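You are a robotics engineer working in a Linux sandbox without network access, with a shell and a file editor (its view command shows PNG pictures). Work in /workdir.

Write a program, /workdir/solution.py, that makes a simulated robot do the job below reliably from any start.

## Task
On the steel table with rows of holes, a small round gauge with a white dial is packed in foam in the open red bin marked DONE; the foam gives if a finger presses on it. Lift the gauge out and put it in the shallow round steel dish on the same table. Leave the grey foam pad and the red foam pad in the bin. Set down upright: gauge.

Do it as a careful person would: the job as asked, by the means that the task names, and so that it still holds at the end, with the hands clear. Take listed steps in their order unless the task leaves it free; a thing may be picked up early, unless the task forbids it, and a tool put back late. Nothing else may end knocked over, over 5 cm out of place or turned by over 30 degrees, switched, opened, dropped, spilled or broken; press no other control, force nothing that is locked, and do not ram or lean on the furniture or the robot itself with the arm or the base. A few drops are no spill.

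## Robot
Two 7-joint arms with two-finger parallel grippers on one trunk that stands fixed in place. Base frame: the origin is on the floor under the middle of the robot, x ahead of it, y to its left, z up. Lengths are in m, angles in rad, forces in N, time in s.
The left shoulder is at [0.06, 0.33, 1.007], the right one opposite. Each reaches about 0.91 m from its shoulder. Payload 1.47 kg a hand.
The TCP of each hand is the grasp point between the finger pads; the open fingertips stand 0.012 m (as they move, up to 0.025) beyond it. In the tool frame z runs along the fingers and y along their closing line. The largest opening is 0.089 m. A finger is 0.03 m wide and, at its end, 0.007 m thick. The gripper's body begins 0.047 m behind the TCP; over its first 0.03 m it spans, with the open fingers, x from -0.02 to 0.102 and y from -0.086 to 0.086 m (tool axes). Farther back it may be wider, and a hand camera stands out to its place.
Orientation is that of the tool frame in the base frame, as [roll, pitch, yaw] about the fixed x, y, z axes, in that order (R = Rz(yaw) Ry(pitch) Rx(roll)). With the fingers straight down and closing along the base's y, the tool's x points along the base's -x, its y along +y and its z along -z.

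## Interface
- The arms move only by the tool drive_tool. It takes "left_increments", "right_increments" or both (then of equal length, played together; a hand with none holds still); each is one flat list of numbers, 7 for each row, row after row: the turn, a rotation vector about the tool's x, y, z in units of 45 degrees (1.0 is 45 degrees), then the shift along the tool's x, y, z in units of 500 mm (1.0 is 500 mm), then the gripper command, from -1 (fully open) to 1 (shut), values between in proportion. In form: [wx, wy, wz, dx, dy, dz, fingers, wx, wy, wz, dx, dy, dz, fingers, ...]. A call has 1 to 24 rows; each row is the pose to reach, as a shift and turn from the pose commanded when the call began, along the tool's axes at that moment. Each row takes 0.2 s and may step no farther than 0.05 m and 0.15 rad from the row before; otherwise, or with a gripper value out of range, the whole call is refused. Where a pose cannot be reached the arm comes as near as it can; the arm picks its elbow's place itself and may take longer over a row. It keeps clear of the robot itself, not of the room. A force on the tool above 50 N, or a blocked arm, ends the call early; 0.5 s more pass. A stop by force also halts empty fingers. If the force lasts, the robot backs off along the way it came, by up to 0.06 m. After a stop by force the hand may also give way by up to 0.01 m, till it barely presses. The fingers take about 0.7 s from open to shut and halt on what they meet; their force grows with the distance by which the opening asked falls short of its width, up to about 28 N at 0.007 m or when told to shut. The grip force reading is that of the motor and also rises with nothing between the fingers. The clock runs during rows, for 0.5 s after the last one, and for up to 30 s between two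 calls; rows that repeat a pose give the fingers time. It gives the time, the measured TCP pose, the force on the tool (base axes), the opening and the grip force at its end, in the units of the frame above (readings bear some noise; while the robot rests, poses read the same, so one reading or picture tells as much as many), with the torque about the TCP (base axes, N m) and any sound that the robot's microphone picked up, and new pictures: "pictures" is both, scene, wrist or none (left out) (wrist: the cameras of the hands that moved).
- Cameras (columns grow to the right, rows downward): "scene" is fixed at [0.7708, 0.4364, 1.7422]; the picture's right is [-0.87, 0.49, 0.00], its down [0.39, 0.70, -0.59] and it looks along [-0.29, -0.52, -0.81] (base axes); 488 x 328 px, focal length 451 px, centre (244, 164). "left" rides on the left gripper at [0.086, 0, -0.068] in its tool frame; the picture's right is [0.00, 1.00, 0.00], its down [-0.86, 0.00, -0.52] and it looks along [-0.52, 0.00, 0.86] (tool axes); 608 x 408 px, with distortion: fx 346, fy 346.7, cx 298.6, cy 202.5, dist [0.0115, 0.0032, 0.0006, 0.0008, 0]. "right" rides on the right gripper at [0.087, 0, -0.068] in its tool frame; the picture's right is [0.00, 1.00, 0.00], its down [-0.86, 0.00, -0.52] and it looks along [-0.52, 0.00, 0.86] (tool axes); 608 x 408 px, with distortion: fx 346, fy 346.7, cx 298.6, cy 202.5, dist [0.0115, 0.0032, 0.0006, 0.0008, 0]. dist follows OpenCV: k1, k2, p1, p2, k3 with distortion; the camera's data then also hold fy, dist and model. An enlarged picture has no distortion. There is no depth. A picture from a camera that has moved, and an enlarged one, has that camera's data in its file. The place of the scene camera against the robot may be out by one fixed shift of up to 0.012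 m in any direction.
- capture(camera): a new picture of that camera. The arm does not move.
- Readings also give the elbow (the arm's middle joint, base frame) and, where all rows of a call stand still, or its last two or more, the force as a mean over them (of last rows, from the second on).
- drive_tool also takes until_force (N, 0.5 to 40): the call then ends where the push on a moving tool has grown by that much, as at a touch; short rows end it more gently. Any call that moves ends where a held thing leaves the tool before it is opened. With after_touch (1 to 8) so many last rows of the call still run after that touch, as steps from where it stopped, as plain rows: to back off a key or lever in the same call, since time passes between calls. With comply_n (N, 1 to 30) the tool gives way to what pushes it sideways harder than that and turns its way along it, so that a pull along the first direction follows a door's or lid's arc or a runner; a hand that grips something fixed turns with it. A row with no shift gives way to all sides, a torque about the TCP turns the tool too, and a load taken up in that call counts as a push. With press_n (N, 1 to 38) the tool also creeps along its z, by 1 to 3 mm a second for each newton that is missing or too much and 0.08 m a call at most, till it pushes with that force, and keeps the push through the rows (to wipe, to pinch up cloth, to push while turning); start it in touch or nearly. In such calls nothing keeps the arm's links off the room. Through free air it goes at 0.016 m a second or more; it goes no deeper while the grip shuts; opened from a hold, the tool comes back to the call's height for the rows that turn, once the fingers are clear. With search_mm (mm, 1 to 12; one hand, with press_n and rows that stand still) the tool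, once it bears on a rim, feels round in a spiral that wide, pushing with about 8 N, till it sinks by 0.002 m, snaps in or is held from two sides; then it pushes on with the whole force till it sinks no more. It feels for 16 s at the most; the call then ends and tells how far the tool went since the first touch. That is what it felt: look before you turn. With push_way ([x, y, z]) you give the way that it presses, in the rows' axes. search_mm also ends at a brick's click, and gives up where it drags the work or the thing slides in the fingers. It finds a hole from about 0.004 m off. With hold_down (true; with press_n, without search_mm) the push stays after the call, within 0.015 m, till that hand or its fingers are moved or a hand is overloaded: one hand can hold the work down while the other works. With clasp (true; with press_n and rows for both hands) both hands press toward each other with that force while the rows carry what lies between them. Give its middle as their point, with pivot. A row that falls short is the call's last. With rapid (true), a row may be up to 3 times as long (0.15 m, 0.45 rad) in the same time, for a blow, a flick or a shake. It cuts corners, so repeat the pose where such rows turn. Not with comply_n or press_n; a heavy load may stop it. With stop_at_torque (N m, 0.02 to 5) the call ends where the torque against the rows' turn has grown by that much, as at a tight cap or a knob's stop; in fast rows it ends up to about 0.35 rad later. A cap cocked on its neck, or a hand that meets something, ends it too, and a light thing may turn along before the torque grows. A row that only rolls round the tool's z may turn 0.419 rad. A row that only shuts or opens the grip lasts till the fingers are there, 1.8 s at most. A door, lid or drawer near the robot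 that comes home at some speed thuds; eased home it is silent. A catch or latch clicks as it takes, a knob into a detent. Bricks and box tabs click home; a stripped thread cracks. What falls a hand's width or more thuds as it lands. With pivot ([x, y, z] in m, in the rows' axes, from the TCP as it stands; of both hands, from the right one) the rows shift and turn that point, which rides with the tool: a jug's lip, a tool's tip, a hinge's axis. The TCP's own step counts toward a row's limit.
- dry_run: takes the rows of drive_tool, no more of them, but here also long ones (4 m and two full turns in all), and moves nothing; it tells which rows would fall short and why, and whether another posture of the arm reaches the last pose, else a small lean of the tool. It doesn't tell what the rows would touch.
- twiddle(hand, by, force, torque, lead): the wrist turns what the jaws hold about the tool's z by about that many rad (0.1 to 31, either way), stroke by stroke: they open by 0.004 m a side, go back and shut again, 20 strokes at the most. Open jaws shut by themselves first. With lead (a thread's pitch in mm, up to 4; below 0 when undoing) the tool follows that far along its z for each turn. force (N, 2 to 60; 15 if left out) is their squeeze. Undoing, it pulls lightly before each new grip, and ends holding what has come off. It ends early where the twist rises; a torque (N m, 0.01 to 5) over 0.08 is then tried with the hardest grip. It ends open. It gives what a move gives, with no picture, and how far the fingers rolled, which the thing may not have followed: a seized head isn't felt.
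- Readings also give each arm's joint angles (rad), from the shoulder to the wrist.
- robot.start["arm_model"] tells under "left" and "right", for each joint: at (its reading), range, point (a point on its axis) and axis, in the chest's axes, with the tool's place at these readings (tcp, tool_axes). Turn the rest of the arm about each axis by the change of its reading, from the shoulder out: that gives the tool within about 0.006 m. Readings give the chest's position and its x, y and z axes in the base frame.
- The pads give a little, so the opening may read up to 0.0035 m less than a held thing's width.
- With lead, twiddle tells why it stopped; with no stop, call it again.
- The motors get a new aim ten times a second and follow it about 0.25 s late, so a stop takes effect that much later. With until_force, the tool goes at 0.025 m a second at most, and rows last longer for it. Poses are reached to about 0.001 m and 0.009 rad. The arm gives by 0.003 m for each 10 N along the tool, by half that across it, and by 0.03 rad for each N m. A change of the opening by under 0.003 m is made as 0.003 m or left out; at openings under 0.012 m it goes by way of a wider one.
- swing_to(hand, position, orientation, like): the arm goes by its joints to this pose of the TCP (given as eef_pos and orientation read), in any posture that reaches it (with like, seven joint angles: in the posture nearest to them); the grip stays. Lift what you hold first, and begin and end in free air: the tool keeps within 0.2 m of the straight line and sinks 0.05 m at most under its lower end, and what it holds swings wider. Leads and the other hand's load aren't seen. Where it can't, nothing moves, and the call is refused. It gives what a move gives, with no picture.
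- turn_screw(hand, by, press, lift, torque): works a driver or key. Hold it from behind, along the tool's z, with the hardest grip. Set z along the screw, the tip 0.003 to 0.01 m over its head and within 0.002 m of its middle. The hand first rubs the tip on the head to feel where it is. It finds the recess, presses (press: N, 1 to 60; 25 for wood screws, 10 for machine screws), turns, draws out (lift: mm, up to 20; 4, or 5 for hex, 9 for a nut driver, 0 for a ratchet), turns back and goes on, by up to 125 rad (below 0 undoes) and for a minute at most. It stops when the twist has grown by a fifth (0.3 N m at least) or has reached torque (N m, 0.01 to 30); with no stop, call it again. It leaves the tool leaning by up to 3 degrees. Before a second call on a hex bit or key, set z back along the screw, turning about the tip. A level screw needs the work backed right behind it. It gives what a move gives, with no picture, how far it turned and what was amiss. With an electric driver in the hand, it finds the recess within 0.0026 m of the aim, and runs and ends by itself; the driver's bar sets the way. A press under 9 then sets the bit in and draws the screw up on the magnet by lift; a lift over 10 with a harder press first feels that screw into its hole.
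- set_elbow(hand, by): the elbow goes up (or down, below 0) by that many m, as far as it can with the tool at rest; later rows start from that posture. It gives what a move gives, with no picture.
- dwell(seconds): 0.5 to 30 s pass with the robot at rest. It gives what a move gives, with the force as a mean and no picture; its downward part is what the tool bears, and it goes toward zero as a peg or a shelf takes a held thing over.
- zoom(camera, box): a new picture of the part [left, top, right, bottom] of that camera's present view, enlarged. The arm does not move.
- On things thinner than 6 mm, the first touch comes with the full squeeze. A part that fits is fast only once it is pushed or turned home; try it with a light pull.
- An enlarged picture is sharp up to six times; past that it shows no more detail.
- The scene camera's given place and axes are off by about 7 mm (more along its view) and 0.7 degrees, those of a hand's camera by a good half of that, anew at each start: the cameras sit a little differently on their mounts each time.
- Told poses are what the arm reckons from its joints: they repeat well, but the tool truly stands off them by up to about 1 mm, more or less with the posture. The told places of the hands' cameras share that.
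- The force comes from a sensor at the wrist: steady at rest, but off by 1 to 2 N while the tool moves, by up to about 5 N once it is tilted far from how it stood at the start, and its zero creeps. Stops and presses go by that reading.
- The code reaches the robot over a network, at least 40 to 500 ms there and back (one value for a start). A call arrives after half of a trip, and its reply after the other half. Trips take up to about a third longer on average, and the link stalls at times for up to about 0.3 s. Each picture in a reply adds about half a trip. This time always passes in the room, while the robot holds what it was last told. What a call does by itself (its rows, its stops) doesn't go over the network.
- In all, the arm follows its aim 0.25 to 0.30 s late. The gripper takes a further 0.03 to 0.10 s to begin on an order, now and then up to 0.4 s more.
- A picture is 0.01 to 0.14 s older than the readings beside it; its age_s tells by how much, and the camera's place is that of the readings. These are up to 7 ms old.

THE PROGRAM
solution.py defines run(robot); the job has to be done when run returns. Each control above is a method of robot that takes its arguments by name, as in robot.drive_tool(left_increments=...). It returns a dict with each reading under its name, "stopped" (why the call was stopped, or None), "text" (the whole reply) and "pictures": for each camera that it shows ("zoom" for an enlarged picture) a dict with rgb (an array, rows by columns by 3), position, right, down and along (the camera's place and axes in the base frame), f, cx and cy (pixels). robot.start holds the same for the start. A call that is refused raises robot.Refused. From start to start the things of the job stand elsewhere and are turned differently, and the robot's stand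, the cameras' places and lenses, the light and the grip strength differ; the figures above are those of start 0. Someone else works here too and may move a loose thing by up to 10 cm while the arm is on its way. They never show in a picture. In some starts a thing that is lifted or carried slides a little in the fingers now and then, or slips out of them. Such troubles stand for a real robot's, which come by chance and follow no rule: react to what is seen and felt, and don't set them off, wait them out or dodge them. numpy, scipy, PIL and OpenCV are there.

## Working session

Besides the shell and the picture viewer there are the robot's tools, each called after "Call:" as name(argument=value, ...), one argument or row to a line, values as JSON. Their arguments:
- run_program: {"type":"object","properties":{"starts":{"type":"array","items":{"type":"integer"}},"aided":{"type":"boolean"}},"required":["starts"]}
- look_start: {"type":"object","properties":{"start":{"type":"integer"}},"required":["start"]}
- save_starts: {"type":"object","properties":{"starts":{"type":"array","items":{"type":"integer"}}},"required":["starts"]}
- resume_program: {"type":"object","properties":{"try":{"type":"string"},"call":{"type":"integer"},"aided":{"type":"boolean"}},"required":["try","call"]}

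Start 0 reads:
clock: 0.0
left_eef_pos: [0.3585, 0.1577, 1.2596]
left_orientation: [3.142, 0.0, -3.141]
left_contact_force: [0.0, 0.0, 0.0]
left_moment: [0.0, 0.0, 0.0]
left_grip_width: 0.0887
left_grip_force: 0.1
left_joint angles: [1.393, -0.318, -0.609, 1.412, -0.195, 1.986, -2.414]
left_elbow: [0.08, 0.3849, 1.2989]
right_eef_pos: [0.3034, -0.1032, 1.2091]
right_orientation: [3.141, 0.0, 3.141]
right_contact_force: [0.0, 0.0, 0.0]
right_moment: [0.0, 0.0, 0.0]
right_grip_width: 0.0887
right_grip_force: 0.0
right_joint angles: [0.73, -0.372, 0.014, 1.703, 0.005, 1.812, -2.398]
right_elbow: [0.0171, -0.3683, 1.2988]
chest position: [0.0002, 0.0001, 1.0071]
chest axes: [[1.0, 0.0004, 0.0], [-0.0004, 1.0, 0.0], [0.0, 0.0, 1.0]]
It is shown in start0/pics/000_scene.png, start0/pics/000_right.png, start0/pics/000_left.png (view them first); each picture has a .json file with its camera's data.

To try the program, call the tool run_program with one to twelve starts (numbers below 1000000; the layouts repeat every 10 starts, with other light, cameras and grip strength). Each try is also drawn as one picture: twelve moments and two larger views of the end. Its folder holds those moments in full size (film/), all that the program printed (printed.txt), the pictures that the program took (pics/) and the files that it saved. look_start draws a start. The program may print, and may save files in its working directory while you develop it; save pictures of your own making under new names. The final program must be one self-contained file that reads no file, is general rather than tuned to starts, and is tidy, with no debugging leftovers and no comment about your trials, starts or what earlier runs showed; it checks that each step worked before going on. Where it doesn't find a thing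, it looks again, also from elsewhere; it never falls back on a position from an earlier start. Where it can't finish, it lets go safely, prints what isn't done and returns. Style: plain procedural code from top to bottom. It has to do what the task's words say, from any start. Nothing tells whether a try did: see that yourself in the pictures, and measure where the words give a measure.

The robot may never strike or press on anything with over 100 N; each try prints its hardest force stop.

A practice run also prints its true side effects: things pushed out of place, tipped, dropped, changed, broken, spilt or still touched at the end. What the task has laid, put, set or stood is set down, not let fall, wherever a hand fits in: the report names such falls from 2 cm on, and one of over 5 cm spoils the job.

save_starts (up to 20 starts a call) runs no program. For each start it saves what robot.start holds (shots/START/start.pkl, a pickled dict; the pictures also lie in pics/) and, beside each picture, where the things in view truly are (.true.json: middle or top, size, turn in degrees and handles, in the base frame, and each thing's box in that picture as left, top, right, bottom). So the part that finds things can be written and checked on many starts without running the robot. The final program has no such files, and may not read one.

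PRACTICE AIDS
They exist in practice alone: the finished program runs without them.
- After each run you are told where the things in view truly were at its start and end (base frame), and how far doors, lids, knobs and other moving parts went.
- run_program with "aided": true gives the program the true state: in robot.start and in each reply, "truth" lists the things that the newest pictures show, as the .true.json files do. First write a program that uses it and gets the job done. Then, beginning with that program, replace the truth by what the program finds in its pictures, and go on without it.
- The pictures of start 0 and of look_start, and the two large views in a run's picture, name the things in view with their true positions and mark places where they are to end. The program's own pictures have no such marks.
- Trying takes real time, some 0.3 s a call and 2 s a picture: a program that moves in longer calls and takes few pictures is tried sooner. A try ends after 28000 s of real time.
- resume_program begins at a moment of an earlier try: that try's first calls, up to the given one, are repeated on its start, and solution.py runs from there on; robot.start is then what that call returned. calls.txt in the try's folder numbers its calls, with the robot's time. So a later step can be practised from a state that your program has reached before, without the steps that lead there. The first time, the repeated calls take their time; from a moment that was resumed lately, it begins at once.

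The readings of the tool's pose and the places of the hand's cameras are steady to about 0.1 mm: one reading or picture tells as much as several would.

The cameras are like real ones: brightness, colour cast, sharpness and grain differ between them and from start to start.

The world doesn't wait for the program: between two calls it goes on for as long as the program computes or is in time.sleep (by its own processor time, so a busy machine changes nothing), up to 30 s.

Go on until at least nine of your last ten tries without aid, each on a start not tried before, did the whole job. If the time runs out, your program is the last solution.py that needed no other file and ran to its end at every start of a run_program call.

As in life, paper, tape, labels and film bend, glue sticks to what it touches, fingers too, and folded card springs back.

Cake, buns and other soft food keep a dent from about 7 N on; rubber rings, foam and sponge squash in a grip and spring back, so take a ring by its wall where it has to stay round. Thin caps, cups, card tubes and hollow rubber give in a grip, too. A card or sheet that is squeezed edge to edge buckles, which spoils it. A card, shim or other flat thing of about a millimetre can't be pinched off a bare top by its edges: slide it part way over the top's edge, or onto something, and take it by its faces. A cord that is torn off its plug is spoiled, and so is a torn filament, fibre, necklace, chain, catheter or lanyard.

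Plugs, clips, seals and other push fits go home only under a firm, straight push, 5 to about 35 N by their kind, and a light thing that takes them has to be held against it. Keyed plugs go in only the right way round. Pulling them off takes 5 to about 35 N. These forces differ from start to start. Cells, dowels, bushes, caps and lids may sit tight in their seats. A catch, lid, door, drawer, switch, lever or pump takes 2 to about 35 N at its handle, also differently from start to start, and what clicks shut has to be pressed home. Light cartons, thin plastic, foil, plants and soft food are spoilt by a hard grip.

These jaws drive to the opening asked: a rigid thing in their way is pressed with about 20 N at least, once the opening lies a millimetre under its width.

```bash
cd /workdir; ls -laR . | head -50; cat start0/pics/*.json
```

```text
.:
total 16
drwxr-xr-x  4 agent agent 4096 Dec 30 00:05 .
drwxr-xr-x 22 root  root  4096 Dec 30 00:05 ..
drwxr-xr-x  2 agent agent 4096 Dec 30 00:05 pics
drwxr-xr-x  3 agent agent 4096 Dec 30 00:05 start0

./pics:
total 8
drwxr-xr-x 2 agent agent 4096 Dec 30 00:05 .
drwxr-xr-x 4 agent agent 4096 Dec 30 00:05 ..

./start0:
total 12
drwxr-xr-x 3 agent agent 4096 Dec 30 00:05 .
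drwxr-xr-x 4 agent agent 4096 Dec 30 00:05 ..
drwxr-xr-x 2 agent agent 4096 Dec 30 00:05 pics

./start0/pics:
total 984
drwxr-xr-x 2 agent agent   4096 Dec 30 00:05 .
drwxr-xr-x 3 agent agent   4096 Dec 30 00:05 ..
-rw-r--r-- 1 agent agent    272 Jan  1  1970 000_left.json
-rw-r--r-- 1 agent agent 391626 Jan  1  1970 000_left.png
-rw-r--r-- 1 agent agent    268 Jan  1  1970 000_right.json
-rw-r--r-- 1 agent agent 351600 Jan  1  1970 000_right.png
-rw-r--r-- 1 agent agent    197 Jan  1  1970 000_scene.json
-rw-r--r-- 1 agent agent 239469 Jan  1  1970 000_scene.png
{"position": [0.2718, 0.1586, 1.3278], "right": [-0.0004, 1.0, 0.0003], "down": [0.8569, 0.0002, 0.5155], "along": [0.5155, 0.0005, -0.8569], "f": 346.0, "cx": 298.6, "cy": 202.5, "fy": 346.7, "dist": [0.0115, 0.0032, 0.0006, 0.0008, 0], "model": "radial", "age_s": 0.027}{"position": [0.218, -0.1035, 1.2781], "right": [-0.0014, 1.0, 0.0003], "down": [0.8566, 0.001, 0.516], "along": [0.516, 0.001, -0.8566], "f": 346.0, "cx": 298.6, "cy": 202.5, "fy": 346.7, "dist": [0.0115, 0.0032, 0.0006, 0.0008, 0], "model": "radial", "age_s": 0.044}{"position": [0.7708, 0.4364, 1.7422], "right": [-0.8736, 0.4867, 0.0], "down": [0.3923, 0.7041, -0.5919], "along": [-0.2881, -0.5171, -0.806], "f": 450.6, "cx": 244.0, "cy": 164.0, "age_s": 0.085}
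```

View /workdir/start0/pics/000_scene.png

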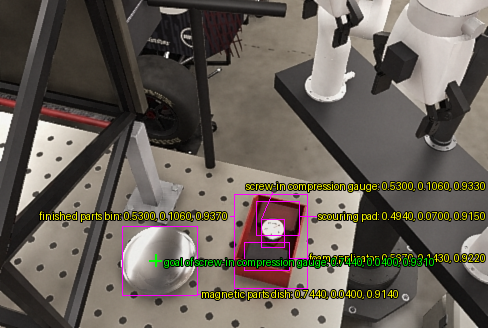

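View /workdir/start0/pics/000_right.png

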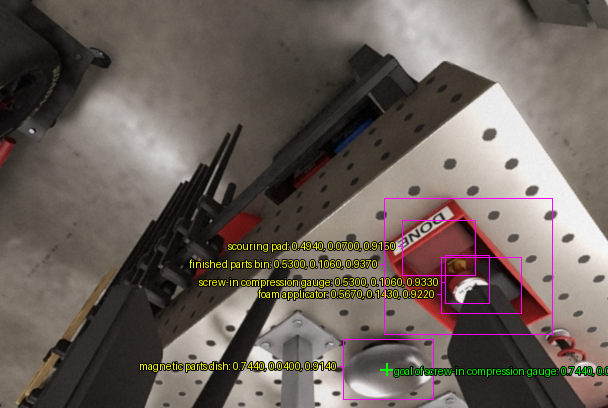

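View /workdir/start0/pics/000_left.png

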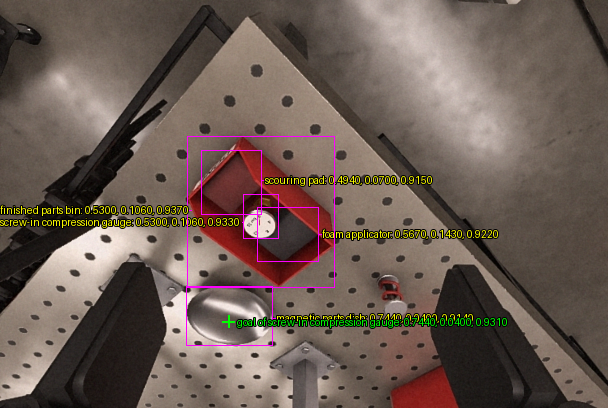

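Call:
save_starts(
  starts=[0,1,2,3,4,5,6,7,8,9,10,11,12,13,14,15,16,17,18,19],
)

```text
shots/0: start.pkl, pics/000_scene.true.json, pics/000_right.true.json, pics/000_left.true.json
shots/1: start.pkl, pics/000_scene.true.json, pics/000_right.true.json, pics/000_left.true.json
shots/2: start.pkl, pics/000_scene.true.json, pics/000_right.true.json, pics/000_left.true.json
shots/3: start.pkl, pics/000_scene.true.json, pics/000_right.true.json, pics/000_left.true.json
shots/4: start.pkl, pics/000_scene.true.json, pics/000_right.true.json, pics/000_left.true.json
shots/5: start.pkl, pics/000_scene.true.json, pics/000_right.true.json, pics/000_left.true.json
shots/6: start.pkl, pics/000_scene.true.json, pics/000_right.true.json, pics/000_left.true.json
shots/7: start.pkl, pics/000_scene.true.json, pics/000_right.true.json, pics/000_left.true.json
shots/8: start.pkl, pics/000_scene.true.json, pics/000_right.true.json, pics/000_left.true.json
shots/9: start.pkl, pics/000_scene.true.json, pics/000_right.true.json, pics/000_left.true.json
shots/10: start.pkl, pics/000_scene.true.json, pics/000_right.true.json, pics/000_left.true.json
shots/11: start.pkl, pics/000_scene.true.json, pics/000_right.true.json, pics/000_left.true.json
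shots/12: start.pkl, pics/000_scene.true.json, pics/000_right.true.json, pics/000_left.true.json
shots/13: start.pkl, pics/000_scene.true.json, pics/000_right.true.json, pics/000_left.true.json
shots/14: start.pkl, pics/000_scene.true.json, pics/000_right.true.json, pics/000_left.true.json
shots/15: start.pkl, pics/000_scene.true.json, pics/000_right.true.json, pics/000_left.true.json
shots/16: start.pkl, pics/000_scene.true.json, pics/000_right.true.json, pics/000_left.true.json
shots/17: start.pkl, pics/000_scene.true.json, pics/000_right.true.json, pics/000_left.true.json
shots/18: start.pkl, pics/000_scene.true.json, pics/000_right.true.json, pics/000_left.true.json
shots/19: start.pkl, pics/000_scene.true.json, pics/000_right.true.json, pics/000_left.true.json
```

```bash
cd /workdir; ls -R shots/0; cat shots/0/pics/000_left.true.json; echo; cat shots/0/pics/000_scene.true.json; echo; python3 -c "
import pickle
s=pickle.load(open('shots/0/start.pkl','rb'))
for k,v in s.items():
    if k=='pictures':
        for c,p in v.items(): print(c,{a:(b.shape if a=='rgb' else b) for a,b in p.items()})
    else: print(k,v)
"; nproc; python3 -c "import cv2,scipy,numpy;print(cv2.__version__,scipy.__version__,numpy.__version__)"; pip list 2>/dev/null
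```

```text
shots/0:
pics
start.pkl

shots/0/pics:
000_left.json
000_left.png
000_left.true.json
000_right.json
000_right.png
000_right.true.json
000_scene.json
000_scene.png
000_scene.true.json
{"time_s": 0.0, "things": [{"name": "screw-in compression gauge", "centre": [0.53, 0.106, 0.933], "size": [0.044, 0.044, 0.058], "yaw": -45.0, "tilt": 0, "foot_top_z": [0.904, 0.962], "box": [243, 194, 278, 238]}, {"name": "magnetic parts dish", "centre": [0.744, 0.04, 0.914], "size": [0.144, 0.144, 0.028], "yaw": -113.0, "tilt": 0, "foot_top_z": [0.9, 0.928], "box": [186, 286, 272, 345]}, {"name": "foam applicator", "centre": [0.567, 0.143, 0.922], "corners": [[0.612, 0.134, 0.929], [0.558, 0.188, 0.917], [0.522, 0.152, 0.929], [0.576, 0.098, 0.929]], "top_z": 0.939, "box": [257, 207, 318, 261]}, {"name": "scouring pad", "centre": [0.494, 0.07, 0.915], "corners": [[0.539, 0.061, 0.917], [0.485, 0.115, 0.917], [0.448, 0.078, 0.914], [0.502, 0.024, 0.917]], "top_z": 0.926, "box": [201, 150, 261, 214]}, {"name": "finished parts bin", "centre": [0.53, 0.106, 0.937], "size": [0.105, 0.17, 0.075], "yaw": -45.0, "tilt": 0, "foot_top_z": [0.9, 0.975], "box": [187, 136, 334, 287]}]}
{"time_s": 0.0, "things": [{"name": "screw-in compression gauge", "centre": [0.53, 0.106, 0.933], "size": [0.044, 0.044, 0.058], "yaw": -45.0, "tilt": 0, "foot_top_z": [0.904, 0.962], "box": [261, 219, 284, 247]}, {"name": "magnetic parts dish", "centre": [0.744, 0.04, 0.914], "size": [0.144, 0.144, 0.028], "yaw": -113.0, "tilt": 0, "foot_top_z": [0.9, 0.928], "box": [122, 226, 197, 295]}, {"name": "foam applicator", "centre": [0.567, 0.143, 0.922], "corners": [[0.612, 0.134, 0.929], [0.558, 0.188, 0.917], [0.522, 0.152, 0.929], [0.576, 0.098, 0.929]], "top_z": 0.939, "box": [244, 242, 289, 270]}, {"name": "scouring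 pad", "centre": [0.494, 0.07, 0.915], "corners": [[0.539, 0.061, 0.917], [0.485, 0.115, 0.917], [0.448, 0.078, 0.914], [0.502, 0.024, 0.917]], "top_z": 0.926, "box": [256, 201, 299, 235]}, {"name": "finished parts bin", "centre": [0.53, 0.106, 0.937], "size": [0.105, 0.17, 0.075], "yaw": -45.0, "tilt": 0, "foot_top_z": [0.9, 0.975], "box": [234, 194, 307, 288]}]}
stopped None
text clock: 0.0
left_eef_pos: [0.3585, 0.1577, 1.2596]
left_orientation: [3.142, 0.0, -3.141]
left_contact_force: [0.0, 0.0, 0.0]
left_moment: [0.0, 0.0, 0.0]
left_grip_width: 0.0887
left_grip_force: 0.1
left_joint angles: [1.393, -0.318, -0.609, 1.412, -0.195, 1.986, -2.414]
left_elbow: [0.08, 0.3849, 1.2989]
right_eef_pos: [0.3034, -0.1032, 1.2091]
right_orientation: [3.141, 0.0, 3.141]
right_contact_force: [0.0, 0.0, 0.0]
right_moment: [0.0, 0.0, 0.0]
right_grip_width: 0.0887
right_grip_force: 0.0
right_joint angles: [0.73, -0.372, 0.014, 1.703, 0.005, 1.812, -2.398]
right_elbow: [0.0171, -0.3683, 1.2988]
chest position: [0.0002, 0.0001, 1.0071]
chest axes: [[1.0, 0.0004, 0.0], [-0.0004, 1.0, 0.0], [0.0, 0.0, 1.0]]
clock 0.0
left_eef_pos [0.3585, 0.1577, 1.2596]
left_orientation [3.142, 0.0, -3.141]
left_contact_force [0.0, 0.0, 0.0]
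left_moment [0.0, 0.0, 0.0]
left_grip_width 0.0887
left_grip_force 0.1
left_joint angles [1.393, -0.318, -0.609, 1.412, -0.195, 1.986, -2.414]
left_elbow [0.08, 0.3849, 1.2989]
right_eef_pos [0.3034, -0.1032, 1.2091]
right_orientation [3.141, 0.0, 3.141]
right_contact_force [0.0, 0.0, 0.0]
right_moment [0.0, 0.0, 0.0]
right_grip_width 0.0887
right_grip_force 0.0
right_joint angles [0.73, -0.372, 0.014, 1.703, 0.005, 1.812, -2.398]
right_elbow [0.0171, -0.3683, 1.2988]
chest position [0.0002, 0.0001, 1.0071]
chest axes [[1.0, 0.0004, 0.0], [-0.0004, 1.0, 0.0], [0.0, 0.0, 1.0]]
scene {'position': array([0.7708, 0.4364, 1.7422]), 'right': array([-0.8736,  0.4867,  0.    ]), 'down': array([ 0.3923,  0.7041, -0.5919]), 'along': array([-0.2881, -0.5171, -0.806 ]), 'f': 450.6, 'cx': 244.0, 'cy': 164.0, 'age_s': 0.085, 'rgb': (328, 488, 3)}
right {'position': array([ 0.218 , -0.1035,  1.2781]), 'right': array([-1.4e-03,  1.0e+00,  3.0e-04]), 'down': array([0.8566, 0.001 , 0.516 ]), 'along': array([ 0.516 ,  0.001 , -0.8566]), 'f': 346.0, 'cx': 298.6, 'cy': 202.5, 'fy': 346.7, 'dist': array([0.0115, 0.0032, 0.0006, 0.0008, 0.    ]), 'model': 'radial', 'age_s': 0.044, 'rgb': (408, 608, 3)}
left {'position': array([0.2718, 0.1586, 1.3278]), 'right': array([-4.e-04,  1.e+00,  3.e-04]), 'down': array([8.569e-01, 2.000e-04, 5.155e-01]), 'along': array([ 5.155e-01,  5.000e-04, -8.569e-01]), 'f': 346.0, 'cx': 298.6, 'cy': 202.5, 'fy': 346.7, 'dist': array([0.0115, 0.0032, 0.0006, 0.0008, 0.    ]), 'model': 'radial', 'age_s': 0.027, 'rgb': (408, 608, 3)}
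arm_model {'left': {'at': [1.3926, -0.3173, -0.60895, 1.41197, -0.19548, 1.98584, -2.41414], 'range': [[-3.05433, 3.05433], [-2.02458, 2.05949], [-3.05433, 3.05433], [-0.05236, 3.15905], [-3.05433, 3.05433], [-1.65806, 3.10669], [-3.05433, 3.05433]], 'point': [[0.06, 0.33, 0.0], [0.06, 0.33, 0.0], [0.0438, 0.42, 0.2784], [0.0806, 0.385, 0.2918], [0.3019, 0.2082, 0.4994], [0.3019, 0.2082, 0.4994], [0.3586, 0.1576, 0.4024]], 'axis': [[0.0, 0.0, -1.0], [0.9842, 0.1772, 0.0], [0.0553, -0.3071, -0.9501], [0.7109, 0.6803, -0.1785], [-0.6835, 0.6086, -0.403], [0.6652, 0.7466, -0.0008], [0.0007, 0.0004, 1.0]], 'slides': [False, False, False, False, False, False, False], 'tcp': [0.3585, 0.1576, 0.2526], 'tool_axes': [[-1.0, 0.0003, 0.0007], [0.0003, 1.0, -0.0004], [-0.0007, -0.0004, -1.0]]}, 'right': {'at': [0.72972, -0.3721, 0.01414, 1.70309, 0.00524, 1.81078, -2.39773], 'range': [[-3.05433, 3.05433], [-2.02458, 2.05949], [-3.05433, 3.05433], [-0.05236, 3.15905], [-3.05433, 3.05433], [-1.65806, 3.10669], [-3.05433, 3.05433]], 'point': [[0.06, -0.33, 0.0], [0.06, -0.33, 0.0], [-0.0194, -0.401, 0.2729], [0.0165, -0.3679, 0.292], [0.2475, -0.1547, 0.4487], [0.2475, -0.1547, 0.4487], [0.3034, -0.1032, 0.3516]], 'axis': [[0.0, 0.0, 1.0], [-0.6667, 0.7453, 0.0], [-0.271, -0.2424, 0.9316], [-0.6765, 0.7365, -0.0051], [0.7146, 0.658, 0.2375], [-0.6774, 0.7356, -0.0001], [-0.0001, -0.0003, -1.0]], 'slides': [False, False, False, False, False, False, False], 'tcp': [0.3034, -0.1033, 0.2018], 'tool_axes': [[-1.0, -0.0004, 0.0001], [-0.0004, 1.0, -0.0003], [-0.0001, -0.0003, -1.0]]}}
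2
4.12.0 1.16.1 2.3.5
```

```bash
cd /workdir; cat > tab.py <<'E'
import pickle,json,numpy as np,cv2
rows=[]
for i in range(20):
    s=pickle.load(open(f'shots/{i}/start.pkl','rb'))
    T={}
    for c in ['scene','left','right']:
        for t in json.load(open(f'shots/{i}/pics/000_{c}.true.json'))['things']:
            T.setdefault(t['name'],t); T[t['name']].setdefault('in',[]).append(c)
    print(i,s['left_eef_pos'],s['left_orientation'],s['right_eef_pos'],s['right_orientation'],s['chest position'],s['pictures']['scene']['position'],s['pictures']['scene']['along'],s['pictures']['scene']['f'])
    for n,t in T.items(): print('    ',n,t['centre'],t.get('size'),t.get('yaw'),t.get('tilt'),t.get('foot_top_z',t.get('top_z')),t['in'])
    ims=[cv2.resize(s['pictures'][c]['rgb'],(608,408)) for c in ['scene','left','right']]
    rows.append(np.hstack(ims))
for k in range(5):
    cv2.imwrite(f'm{k}.png',np.vstack(rows[4*k:4*k+4])[...,::-1])
E
python3 tab.py
```

```text
0 [0.3585, 0.1577, 1.2596] [3.142, 0.0, -3.141] [0.3034, -0.1032, 1.2091] [3.141, 0.0, 3.141] [0.0002, 0.0001, 1.0071] [0.7708 0.4364 1.7422] [-0.2881 -0.5171 -0.806 ] 450.6
     screw-in compression gauge [0.53, 0.106, 0.933] [0.044, 0.044, 0.058] -45.0 0 [0.904, 0.962] ['scene', 'left', 'right']
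     magnetic parts dish [0.744, 0.04, 0.914] [0.144, 0.144, 0.028] -113.0 0 [0.9, 0.928] ['scene', 'left', 'right']
     foam applicator [0.567, 0.143, 0.922] None None None 0.939 ['scene', 'left', 'right']
     scouring pad [0.494, 0.07, 0.915] None None None 0.926 ['scene', 'left', 'right']
     finished parts bin [0.53, 0.106, 0.937] [0.105, 0.17, 0.075] -45.0 0 [0.9, 0.975] ['scene', 'left', 'right']
1 [0.2969, 0.2551, 1.2224] [-3.141, 0.0, 3.141] [0.3178, -0.0436, 1.2526] [-3.142, 0.002, -3.14] [-0.0001, 0.0001, 1.0069] [0.5898 0.6336 1.6898] [-0.1288 -0.6878 -0.7144] 450.6
     screw-in compression gauge [0.424, 0.142, 0.933] [0.044, 0.044, 0.058] -45.0 0 [0.904, 0.962] ['scene', 'left', 'right']
     magnetic parts dish [0.687, 0.143, 0.914] [0.144, 0.144, 0.028] -131.0 0 [0.9, 0.928] ['scene', 'left', 'right']
     foam applicator [0.461, 0.178, 0.922] None None None 0.939 ['scene', 'left', 'right']
     scouring pad [0.387, 0.105, 0.915] None None None 0.926 ['scene', 'left', 'right']
     finished parts bin [0.424, 0.142, 0.937] [0.105, 0.17, 0.075] -45.0 0 [0.9, 0.975] ['scene', 'left', 'right']
     red valve spring retainer [0.58, 0.34, 0.955] None None None None ['scene', 'left', 'right']
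     valve spring [0.58, 0.34, 0.917] [0.036, 0.036, 0.035] -45.0 0 [0.9, 0.935] ['scene', 'left', 'right']
2 [0.3325, 0.2071, 1.1941] [-3.14, 0.0, 3.141] [0.3176, -0.0434, 1.1695] [3.142, 0.0, -3.141] [-0.0001, 0.0, 1.0071] [0.4401 0.6179 1.6907] [ 0.1768 -0.628  -0.7579] 450.6
     screw-in compression gauge [0.46, 0.106, 0.933] [0.044, 0.044, 0.058] -45.0 0 [0.904, 0.962] ['scene', 'left', 'right']
     magnetic parts dish [0.725, 0.106, 0.914] [0.144, 0.144, 0.028] -95.0 0 [0.9, 0.928] ['scene', 'left', 'right']
     foam applicator [0.496, 0.143, 0.922] None None None 0.939 ['scene', 'left', 'right']
     scouring pad [0.423, 0.07, 0.915] None None None 0.926 ['scene', 'left', 'right']
     finished parts bin [0.46, 0.106, 0.937] [0.105, 0.17, 0.075] -45.0 0 [0.9, 0.975] ['scene', 'left', 'right']
     red valve spring retainer [0.615, 0.304, 0.955] None None None None ['scene', 'left', 'right']
     valve spring [0.615, 0.304, 0.917] [0.036, 0.036, 0.035] -45.0 0 [0.9, 0.935] ['scene', 'left', 'right']
3 [0.3346, 0.2029, 1.2121] [3.141, 0.0, 3.142] [0.2938, -0.1267, 1.1702] [-3.14, 0.001, 3.142] [0.0, -0.0001, 1.0071] [0.4166 0.6873 1.548 ] [ 0.1053 -0.8081 -0.5796] 450.6
     screw-in compression gauge [0.495, 0.071, 0.933] [0.044, 0.044, 0.058] -45.0 0 [0.904, 0.962] ['scene', 'left', 'right']
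     magnetic parts dish [0.712, 0.005, 0.914] [0.144, 0.144, 0.028] -88.0 0 [0.9, 0.928] ['scene', 'left', 'right']
     foam applicator [0.532, 0.108, 0.922] None None None 0.939 ['scene', 'left', 'right']
     scouring pad [0.458, 0.034, 0.915] None None None 0.926 ['scene', 'left', 'right']
     finished parts bin [0.495, 0.071, 0.937] [0.105, 0.17, 0.075] -45.0 0 [0.9, 0.975] ['scene', 'left', 'right']
     red valve spring retainer [0.65, 0.269, 0.955] None None None None ['scene', 'left', 'right']
     valve spring [0.65, 0.269, 0.917] [0.036, 0.036, 0.035] -45.0 0 [0.9, 0.935] ['scene', 'left', 'right']
4 [0.3506, 0.1736, 1.1666] [-3.142, 0.0, -3.142] [0.2999, -0.1125, 1.3409] [3.141, 0.0, -3.142] [0.0, 0.0001, 1.007] [0.896  0.5994 2.0648] [-0.3837 -0.503  -0.7744] 450.6
     screw-in compression gauge [0.46, 0.106, 0.933] [0.044, 0.044, 0.058] -45.0 0 [0.904, 0.962] ['scene', 'left', 'right']
     magnetic parts dish [0.681, 0.054, 0.914] [0.144, 0.144, 0.028] -8.0 0 [0.9, 0.928] ['scene', 'left', 'right']
     foam applicator [0.496, 0.143, 0.922] None None None 0.939 ['scene', 'left', 'right']
     scouring pad [0.423, 0.069, 0.915] None None None 0.926 ['scene', 'left', 'right']
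     finished parts bin [0.46, 0.106, 0.937] [0.105, 0.17, 0.075] -45.0 0 [0.9, 0.975] ['scene', 'left', 'right']
     plush toy [0.595, -0.297, 1.315] [0.199, 0.116, 0.091] -20.0 0 [1.27, 1.361] ['scene', 'left', 'right']
     red valve spring retainer [0.615, 0.304, 0.955] None None None None ['scene', 'left', 'right']
     valve spring [0.615, 0.304, 0.917] [0.036, 0.036, 0.035] -45.0 0 [0.9, 0.935] ['scene', 'left', 'right']
5 [0.3488, 0.1781, 1.1925] [3.141, 0.0, -3.14] [0.3812, -0.0913, 1.2561] [-3.138, 0.0, 3.142] [-0.0001, 0.0001, 1.007] [0.3879 0.5876 1.5658] [-0.0222 -0.7072 -0.7066] 450.6
     screw-in compression gauge [0.424, 0.142, 0.933] [0.044, 0.044, 0.058] -45.0 0 [0.904, 0.962] ['scene', 'left', 'right']
     magnetic parts dish [0.52, 0.021, 0.914] [0.144, 0.144, 0.028] 125.0 0 [0.9, 0.928] ['scene', 'left', 'right']
     foam applicator [0.461, 0.178, 0.922] None None None 0.939 ['scene', 'left', 'right']
     scouring pad [0.387, 0.105, 0.915] None None None 0.926 ['scene', 'left', 'right']
     finished parts bin [0.424, 0.142, 0.937] [0.105, 0.17, 0.075] -45.0 0 [0.9, 0.975] ['scene', 'left', 'right']
     red valve spring retainer [0.58, 0.34, 0.955] None None None None ['scene', 'left', 'right']
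     valve spring [0.58, 0.34, 0.917] [0.036, 0.036, 0.035] -45.0 0 [0.9, 0.935] ['scene', 'left', 'right']
6 [0.3628, 0.1478, 1.1698] [3.14, -0.002, -3.14] [0.299, -0.1149, 1.249] [-3.142, 0.0, 3.142] [-0.0, -0.0, 1.0069] [0.823  0.387  1.7373] [-0.4088 -0.4815 -0.7753] 446.3
     screw-in compression gauge [0.495, 0.071, 0.933] [0.044, 0.044, 0.058] -45.0 0 [0.904, 0.962] ['scene', 'left', 'right']
     magnetic parts dish [0.733, 0.029, 0.914] [0.144, 0.144, 0.028] 26.0 0 [0.9, 0.928] ['scene', 'left', 'right']
     foam applicator [0.532, 0.108, 0.922] None None None 0.939 ['scene', 'left', 'right']
     scouring pad [0.458, 0.034, 0.915] None None None 0.926 ['scene', 'left', 'right']
     finished parts bin [0.495, 0.071, 0.937] [0.105, 0.17, 0.075] -45.0 0 [0.9, 0.975] ['scene', 'left', 'right']
     red valve spring retainer [0.65, 0.269, 0.955] None None None None ['scene', 'left', 'right']
     plush toy [0.63, -0.332, 1.315] [0.199, 0.116, 0.091] -20.0 0 [1.27, 1.361] ['scene', 'left', 'right']
     valve spring [0.65, 0.269, 0.917] [0.036, 0.036, 0.035] -45.0 0 [0.9, 0.935] ['scene', 'left', 'right']
7 [0.3354, 0.2022, 1.1566] [-3.14, -0.003, -3.14] [0.4567, -0.0745, 1.1306] [-3.142, 0.0, 3.142] [0.0, 0.0001, 1.007] [ 0.8886 -0.2175  1.7151] [-0.432   0.3732 -0.8211] 381.6
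     screw-in compression gauge [0.495, 0.141, 0.933] [0.044, 0.044, 0.058] -45.0 0 [0.904, 0.962] ['scene', 'left', 'right']
     magnetic parts dish [0.707, 0.058, 0.914] [0.144, 0.144, 0.028] 158.0 0 [0.9, 0.928] ['scene', 'left', 'right']
     foam applicator [0.532, 0.178, 0.922] None None None 0.939 ['scene', 'left', 'right']
     scouring pad [0.458, 0.105, 0.915] None None None 0.926 ['scene', 'left', 'right']
     finished parts bin [0.495, 0.141, 0.937] [0.105, 0.17, 0.075] -45.0 0 [0.9, 0.975] ['scene', 'left', 'right']
     plush toy [0.63, -0.261, 1.315] [0.199, 0.116, 0.091] -20.0 0 [1.27, 1.361] ['scene', 'left', 'right']
     red valve spring retainer [0.651, 0.339, 0.955] None None None None ['scene', 'left', 'right']
     valve spring [0.651, 0.339, 0.917] [0.036, 0.036, 0.035] -45.0 0 [0.9, 0.935] ['scene', 'left', 'right']
8 [0.2863, 0.266, 1.2571] [3.14, 0.0, 3.141] [0.3125, -0.0594, 1.2578] [-3.141, -0.005, -3.131] [-0.0001, -0.0002, 1.007] [0.486  0.6803 1.6892] [ 0.0069 -0.6526 -0.7576] 450.6
     screw-in compression gauge [0.46, 0.177, 0.933] [0.044, 0.044, 0.058] -45.0 0 [0.904, 0.962] ['scene', 'left', 'right']
     magnetic parts dish [0.679, 0.176, 0.914] [0.144, 0.144, 0.028] -124.0 0 [0.9, 0.928] ['scene', 'left', 'right']
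     foam applicator [0.496, 0.214, 0.922] None None None 0.939 ['scene', 'left', 'right']
     scouring pad [0.423, 0.14, 0.915] None None None 0.926 ['scene', 'left', 'right']
     finished parts bin [0.46, 0.177, 0.937] [0.105, 0.17, 0.075] -45.0 0 [0.9, 0.975] ['scene', 'left', 'right']
9 [0.326, 0.2169, 1.1679] [3.142, 0.002, 3.141] [0.3175, -0.0435, 1.1791] [-3.141, 0.002, 3.141] [-0.0, 0.0001, 1.0068] [ 0.4066 -0.3318  1.7249] [ 0.1444  0.5881 -0.7958] 450.6
     screw-in compression gauge [0.46, 0.106, 0.933] [0.044, 0.044, 0.058] -45.0 0 [0.904, 0.962] ['scene', 'left', 'right']
     magnetic parts dish [0.698, 0.2, 0.914] [0.144, 0.144, 0.028] 120.0 0 [0.9, 0.928] ['scene', 'left', 'right']
     foam applicator [0.496, 0.143, 0.922] None None None 0.939 ['scene', 'left', 'right']
     scouring pad [0.423, 0.069, 0.915] None None None 0.926 ['scene', 'left', 'right']
     finished parts bin [0.46, 0.106, 0.937] [0.105, 0.17, 0.075] -45.0 0 [0.9, 0.975] ['scene', 'left', 'right']
     red valve spring retainer [0.615, 0.304, 0.955] None None None None ['scene', 'left', 'right']
     plush toy [0.595, -0.297, 1.315] [0.199, 0.116, 0.091] -20.0 0 [1.27, 1.361] ['scene', 'left', 'right']
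     valve spring [0.615, 0.304, 0.917] [0.036, 0.036, 0.035] -45.0 0 [0.9, 0.935] ['scene', 'left', 'right']
10 [0.3399, 0.194, 1.1823] [3.142, 0.0, 3.141] [0.3659, -0.1377, 1.2503] [3.14, 0.002, -3.14] [-0.0, -0.0004, 1.007] [0.6693 0.5751 1.6875] [-0.1488 -0.6924 -0.706 ] 450.6
     screw-in compression gauge [0.53, 0.106, 0.933] [0.044, 0.044, 0.058] -45.0 0 [0.904, 0.962] ['scene', 'left', 'right']
     magnetic parts dish [0.744, 0.04, 0.914] [0.144, 0.144, 0.028] -113.0 0 [0.9, 0.928] ['scene', 'left', 'right']
     foam applicator [0.567, 0.143, 0.922] None None None 0.939 ['scene', 'left', 'right']
     scouring pad [0.494, 0.07, 0.915] None None None 0.926 ['scene', 'left', 'right']
     finished parts bin [0.53, 0.106, 0.937] [0.105, 0.17, 0.075] -45.0 0 [0.9, 0.975] ['scene', 'left', 'right']
     plush toy [0.666, -0.296, 1.315] [0.199, 0.116, 0.091] -20.0 0 [1.27, 1.361] ['scene', 'left', 'right']
     red valve spring retainer [0.686, 0.304, 0.955] None None None None ['scene', 'left', 'right']
11 [0.3198, 0.2263, 1.1852] [-3.141, 0.002, -3.142] [0.4518, -0.1, 1.1967] [-3.141, 0.0, -3.14] [0.0001, 0.0, 1.007] [0.6181 0.62   1.673 ] [-0.132  -0.6399 -0.7571] 450.6
     screw-in compression gauge [0.424, 0.142, 0.933] [0.044, 0.044, 0.058] -45.0 0 [0.904, 0.962] ['scene', 'left', 'right']
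     magnetic parts dish [0.687, 0.143, 0.914] [0.144, 0.144, 0.028] -131.0 0 [0.9, 0.928] ['scene', 'left', 'right']
     foam applicator [0.461, 0.178, 0.922] None None None 0.939 ['scene', 'left', 'right']
     scouring pad [0.387, 0.105, 0.915] None None None 0.926 ['scene', 'left', 'right']
     finished parts bin [0.424, 0.142, 0.937] [0.105, 0.17, 0.075] -45.0 0 [0.9, 0.975] ['scene', 'left', 'right']
     red valve spring retainer [0.58, 0.34, 0.955] None None None None ['scene', 'left', 'right']
     valve spring [0.58, 0.34, 0.917] [0.036, 0.036, 0.035] -45.0 0 [0.9, 0.935] ['scene', 'left', 'right']
12 [0.3137, 0.2341, 1.1946] [3.141, 0.0, 3.142] [0.3878, -0.0542, 1.2043] [3.14, -0.002, 3.14] [0.0, 0.0002, 1.007] [0.399  0.7188 1.6074] [ 0.0827 -0.7707 -0.6318] 450.6
     screw-in compression gauge [0.46, 0.106, 0.933] [0.044, 0.044, 0.058] -45.0 0 [0.904, 0.962] ['scene', 'left', 'right']
     magnetic parts dish [0.725, 0.106, 0.914] [0.144, 0.144, 0.028] -95.0 0 [0.9, 0.928] ['scene', 'left', 'right']
     foam applicator [0.496, 0.143, 0.922] None None None 0.939 ['scene', 'left', 'right']
     scouring pad [0.423, 0.07, 0.915] None None None 0.926 ['scene', 'left', 'right']
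     finished parts bin [0.46, 0.106, 0.937] [0.105, 0.17, 0.075] -45.0 0 [0.9, 0.975] ['scene', 'left', 'right']
     red valve spring retainer [0.615, 0.304, 0.955] None None None None ['scene', 'left', 'right']
     valve spring [0.615, 0.304, 0.917] [0.036, 0.036, 0.035] -45.0 0 [0.9, 0.935] ['scene', 'left', 'right']
13 [0.3599, 0.1544, 1.2094] [3.14, 0.0, -3.14] [0.2927, -0.1302, 1.1828] [-3.141, 0.0, 3.142] [-0.0001, 0.0002, 1.0071] [0.6069 0.5028 1.7115] [-0.0662 -0.6278 -0.7755] 450.6
     screw-in compression gauge [0.495, 0.071, 0.933] [0.044, 0.044, 0.058] -45.0 0 [0.904, 0.962] ['scene', 'left', 'right']
     magnetic parts dish [0.712, 0.005, 0.914] [0.144, 0.144, 0.028] -88.0 0 [0.9, 0.928] ['scene', 'left', 'right']
     foam applicator [0.532, 0.108, 0.922] None None None 0.939 ['scene', 'left', 'right']
     scouring pad [0.458, 0.034, 0.915] None None None 0.926 ['scene', 'left', 'right']
     finished parts bin [0.495, 0.071, 0.937] [0.105, 0.17, 0.075] -45.0 0 [0.9, 0.975] ['scene', 'left', 'right']
     red valve spring retainer [0.65, 0.269, 0.955] None None None None ['scene', 'left', 'right']
     valve spring [0.65, 0.269, 0.917] [0.036, 0.036, 0.035] -45.0 0 [0.9, 0.935] ['scene', 'left', 'right']
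14 [0.3536, 0.1677, 1.2199] [-3.141, 0.0, -3.142] [0.3822, -0.0848, 1.1734] [-3.142, 0.0, -3.141] [-0.0001, 0.0002, 1.007] [0.9176 0.2785 1.7217] [-0.5038 -0.2504 -0.8267] 347.2
     screw-in compression gauge [0.46, 0.106, 0.933] [0.044, 0.044, 0.058] -45.0 0 [0.904, 0.962] ['scene', 'left', 'right']
     magnetic parts dish [0.681, 0.054, 0.914] [0.144, 0.144, 0.028] -8.0 0 [0.9, 0.928] ['scene', 'left', 'right']
     foam applicator [0.496, 0.143, 0.922] None None None 0.939 ['scene', 'left', 'right']
     scouring pad [0.423, 0.069, 0.915] None None None 0.926 ['scene', 'left', 'right']
     finished parts bin [0.46, 0.106, 0.937] [0.105, 0.17, 0.075] -45.0 0 [0.9, 0.975] ['scene', 'left', 'right']
     red valve spring retainer [0.615, 0.304, 0.955] None None None None ['scene', 'left', 'right']
     valve spring [0.615, 0.304, 0.917] [0.036, 0.036, 0.035] -45.0 0 [0.9, 0.935] ['scene', 'left', 'right']
15 [0.3084, 0.2415, 1.1668] [-3.141, 0.0, -3.14] [0.4576, -0.0703, 1.1643] [-3.141, 0.0, 3.141] [-0.0001, 0.0, 1.0071] [0.5374 0.5294 1.62  ] [-0.1573 -0.6252 -0.7644] 450.6
     screw-in compression gauge [0.424, 0.142, 0.933] [0.044, 0.044, 0.058] -45.0 0 [0.904, 0.962] ['scene', 'left', 'right']
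     magnetic parts dish [0.52, 0.021, 0.914] [0.144, 0.144, 0.028] 125.0 0 [0.9, 0.928] ['scene', 'left', 'right']
     foam applicator [0.461, 0.178, 0.922] None None None 0.939 ['scene', 'left', 'right']
     scouring pad [0.387, 0.105, 0.915] None None None 0.926 ['scene', 'left', 'right']
     finished parts bin [0.424, 0.142, 0.937] [0.105, 0.17, 0.075] -45.0 0 [0.9, 0.975] ['scene', 'left', 'right']
     red valve spring retainer [0.58, 0.34, 0.955] None None None None ['scene', 'left', 'right']
     valve spring [0.58, 0.34, 0.917] [0.036, 0.036, 0.035] -45.0 0 [0.9, 0.935] ['scene', 'left', 'right']
16 [0.3608, 0.152, 1.2422] [3.141, 0.0, 3.141] [0.4399, -0.1431, 1.1517] [3.141, 0.0, -3.14] [-0.0, -0.0, 1.0071] [ 0.9723 -0.2096  1.7013] [-0.509   0.3119 -0.8023] 353.4
     screw-in compression gauge [0.495, 0.071, 0.933] [0.044, 0.044, 0.058] -45.0 0 [0.904, 0.962] ['scene', 'left', 'right']
     magnetic parts dish [0.733, 0.029, 0.914] [0.144, 0.144, 0.028] 26.0 0 [0.9, 0.928] ['scene', 'left', 'right']
     foam applicator [0.532, 0.108, 0.922] None None None 0.939 ['scene', 'left', 'right']
     scouring pad [0.458, 0.034, 0.915] None None None 0.926 ['scene', 'left', 'right']
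     plush toy [0.63, -0.332, 1.315] [0.199, 0.116, 0.091] -20.0 0 [1.27, 1.361] ['scene', 'left', 'right']
     finished parts bin [0.495, 0.071, 0.937] [0.105, 0.17, 0.075] -45.0 0 [0.9, 0.975] ['scene', 'left', 'right']
     red valve spring retainer [0.65, 0.269, 0.955] None None None None ['scene', 'left', 'right']
17 [0.3107, 0.2381, 1.1935] [3.141, 0.0, -3.141] [0.3074, -0.09, 1.2609] [-3.142, 0.0, -3.142] [0.0001, 0.0001, 1.0069] [0.7148 0.5525 1.7063] [-0.268  -0.6332 -0.7261] 450.6
     screw-in compression gauge [0.495, 0.142, 0.933] [0.044, 0.044, 0.058] -45.0 0 [0.904, 0.962] ['scene', 'left', 'right']
     magnetic parts dish [0.707, 0.058, 0.914] [0.144, 0.144, 0.028] 158.0 0 [0.9, 0.928] ['scene', 'left', 'right']
     foam applicator [0.532, 0.178, 0.922] None None None 0.939 ['scene', 'left', 'right']
     scouring pad [0.458, 0.105, 0.915] None None None 0.926 ['scene', 'left', 'right']
     finished parts bin [0.495, 0.142, 0.937] [0.105, 0.17, 0.075] -45.0 0 [0.9, 0.975] ['scene', 'left', 'right']
     plush toy [0.63, -0.261, 1.315] [0.199, 0.116, 0.091] -20.0 0 [1.27, 1.361] ['scene', 'left', 'right']
     red valve spring retainer [0.65, 0.34, 0.955] None None None None ['scene', 'left', 'right']
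18 [0.3096, 0.2393, 1.1903] [-3.141, 0.001, 3.141] [0.389, -0.0429, 1.2399] [-3.142, 0.0, -3.142] [-0.0001, 0.0001, 1.007] [0.5486 0.6637 1.6703] [-0.0418 -0.6544 -0.7549] 450.6
     screw-in compression gauge [0.46, 0.177, 0.933] [0.044, 0.044, 0.058] -45.0 0 [0.904, 0.962] ['scene', 'left', 'right']
     magnetic parts dish [0.679, 0.176, 0.914] [0.144, 0.144, 0.028] -124.0 0 [0.9, 0.928] ['scene', 'left', 'right']
     foam applicator [0.496, 0.214, 0.922] None None None 0.939 ['scene', 'left', 'right']
     scouring pad [0.423, 0.14, 0.915] None None None 0.926 ['scene', 'left', 'right']
     finished parts bin [0.46, 0.177, 0.937] [0.105, 0.17, 0.075] -45.0 0 [0.9, 0.975] ['scene', 'left', 'right']
     red valve spring retainer [0.615, 0.375, 0.955] None None None None ['scene', 'left', 'right']
     valve spring [0.615, 0.375, 0.917] [0.036, 0.036, 0.035] -45.0 0 [0.9, 0.935] ['scene', 'left', 'right']
19 [0.3184, 0.2277, 1.18] [3.142, 0.0, -3.141] [0.3839, -0.0771, 1.2046] [-3.142, 0.0, -3.141] [0.0001, -0.0, 1.007] [ 0.3407 -0.5311  1.4876] [ 0.1124  0.8496 -0.5152] 450.6
     screw-in compression gauge [0.46, 0.106, 0.933] [0.044, 0.044, 0.058] -45.0 0 [0.904, 0.962] ['scene', 'left', 'right']
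     magnetic parts dish [0.698, 0.2, 0.914] [0.144, 0.144, 0.028] 120.0 0 [0.9, 0.928] ['scene', 'left', 'right']
     foam applicator [0.496, 0.143, 0.922] None None None 0.939 ['scene', 'left', 'right']
     scouring pad [0.423, 0.069, 0.915] None None None 0.926 ['scene', 'left', 'right']
     plush toy [0.595, -0.297, 1.315] [0.199, 0.116, 0.091] -20.0 0 [1.27, 1.361] ['scene', 'left', 'right']
     finished parts bin [0.46, 0.106, 0.937] [0.105, 0.17, 0.075] -45.0 0 [0.9, 0.975] ['scene', 'left', 'right']
     red valve spring retainer [0.615, 0.304, 0.955] None None None None ['scene', 'left', 'right']
     valve spring [0.615, 0.304, 0.917] [0.036, 0.036, 0.035] -45.0 0 [0.9, 0.935] ['scene', 'left', 'right']
```

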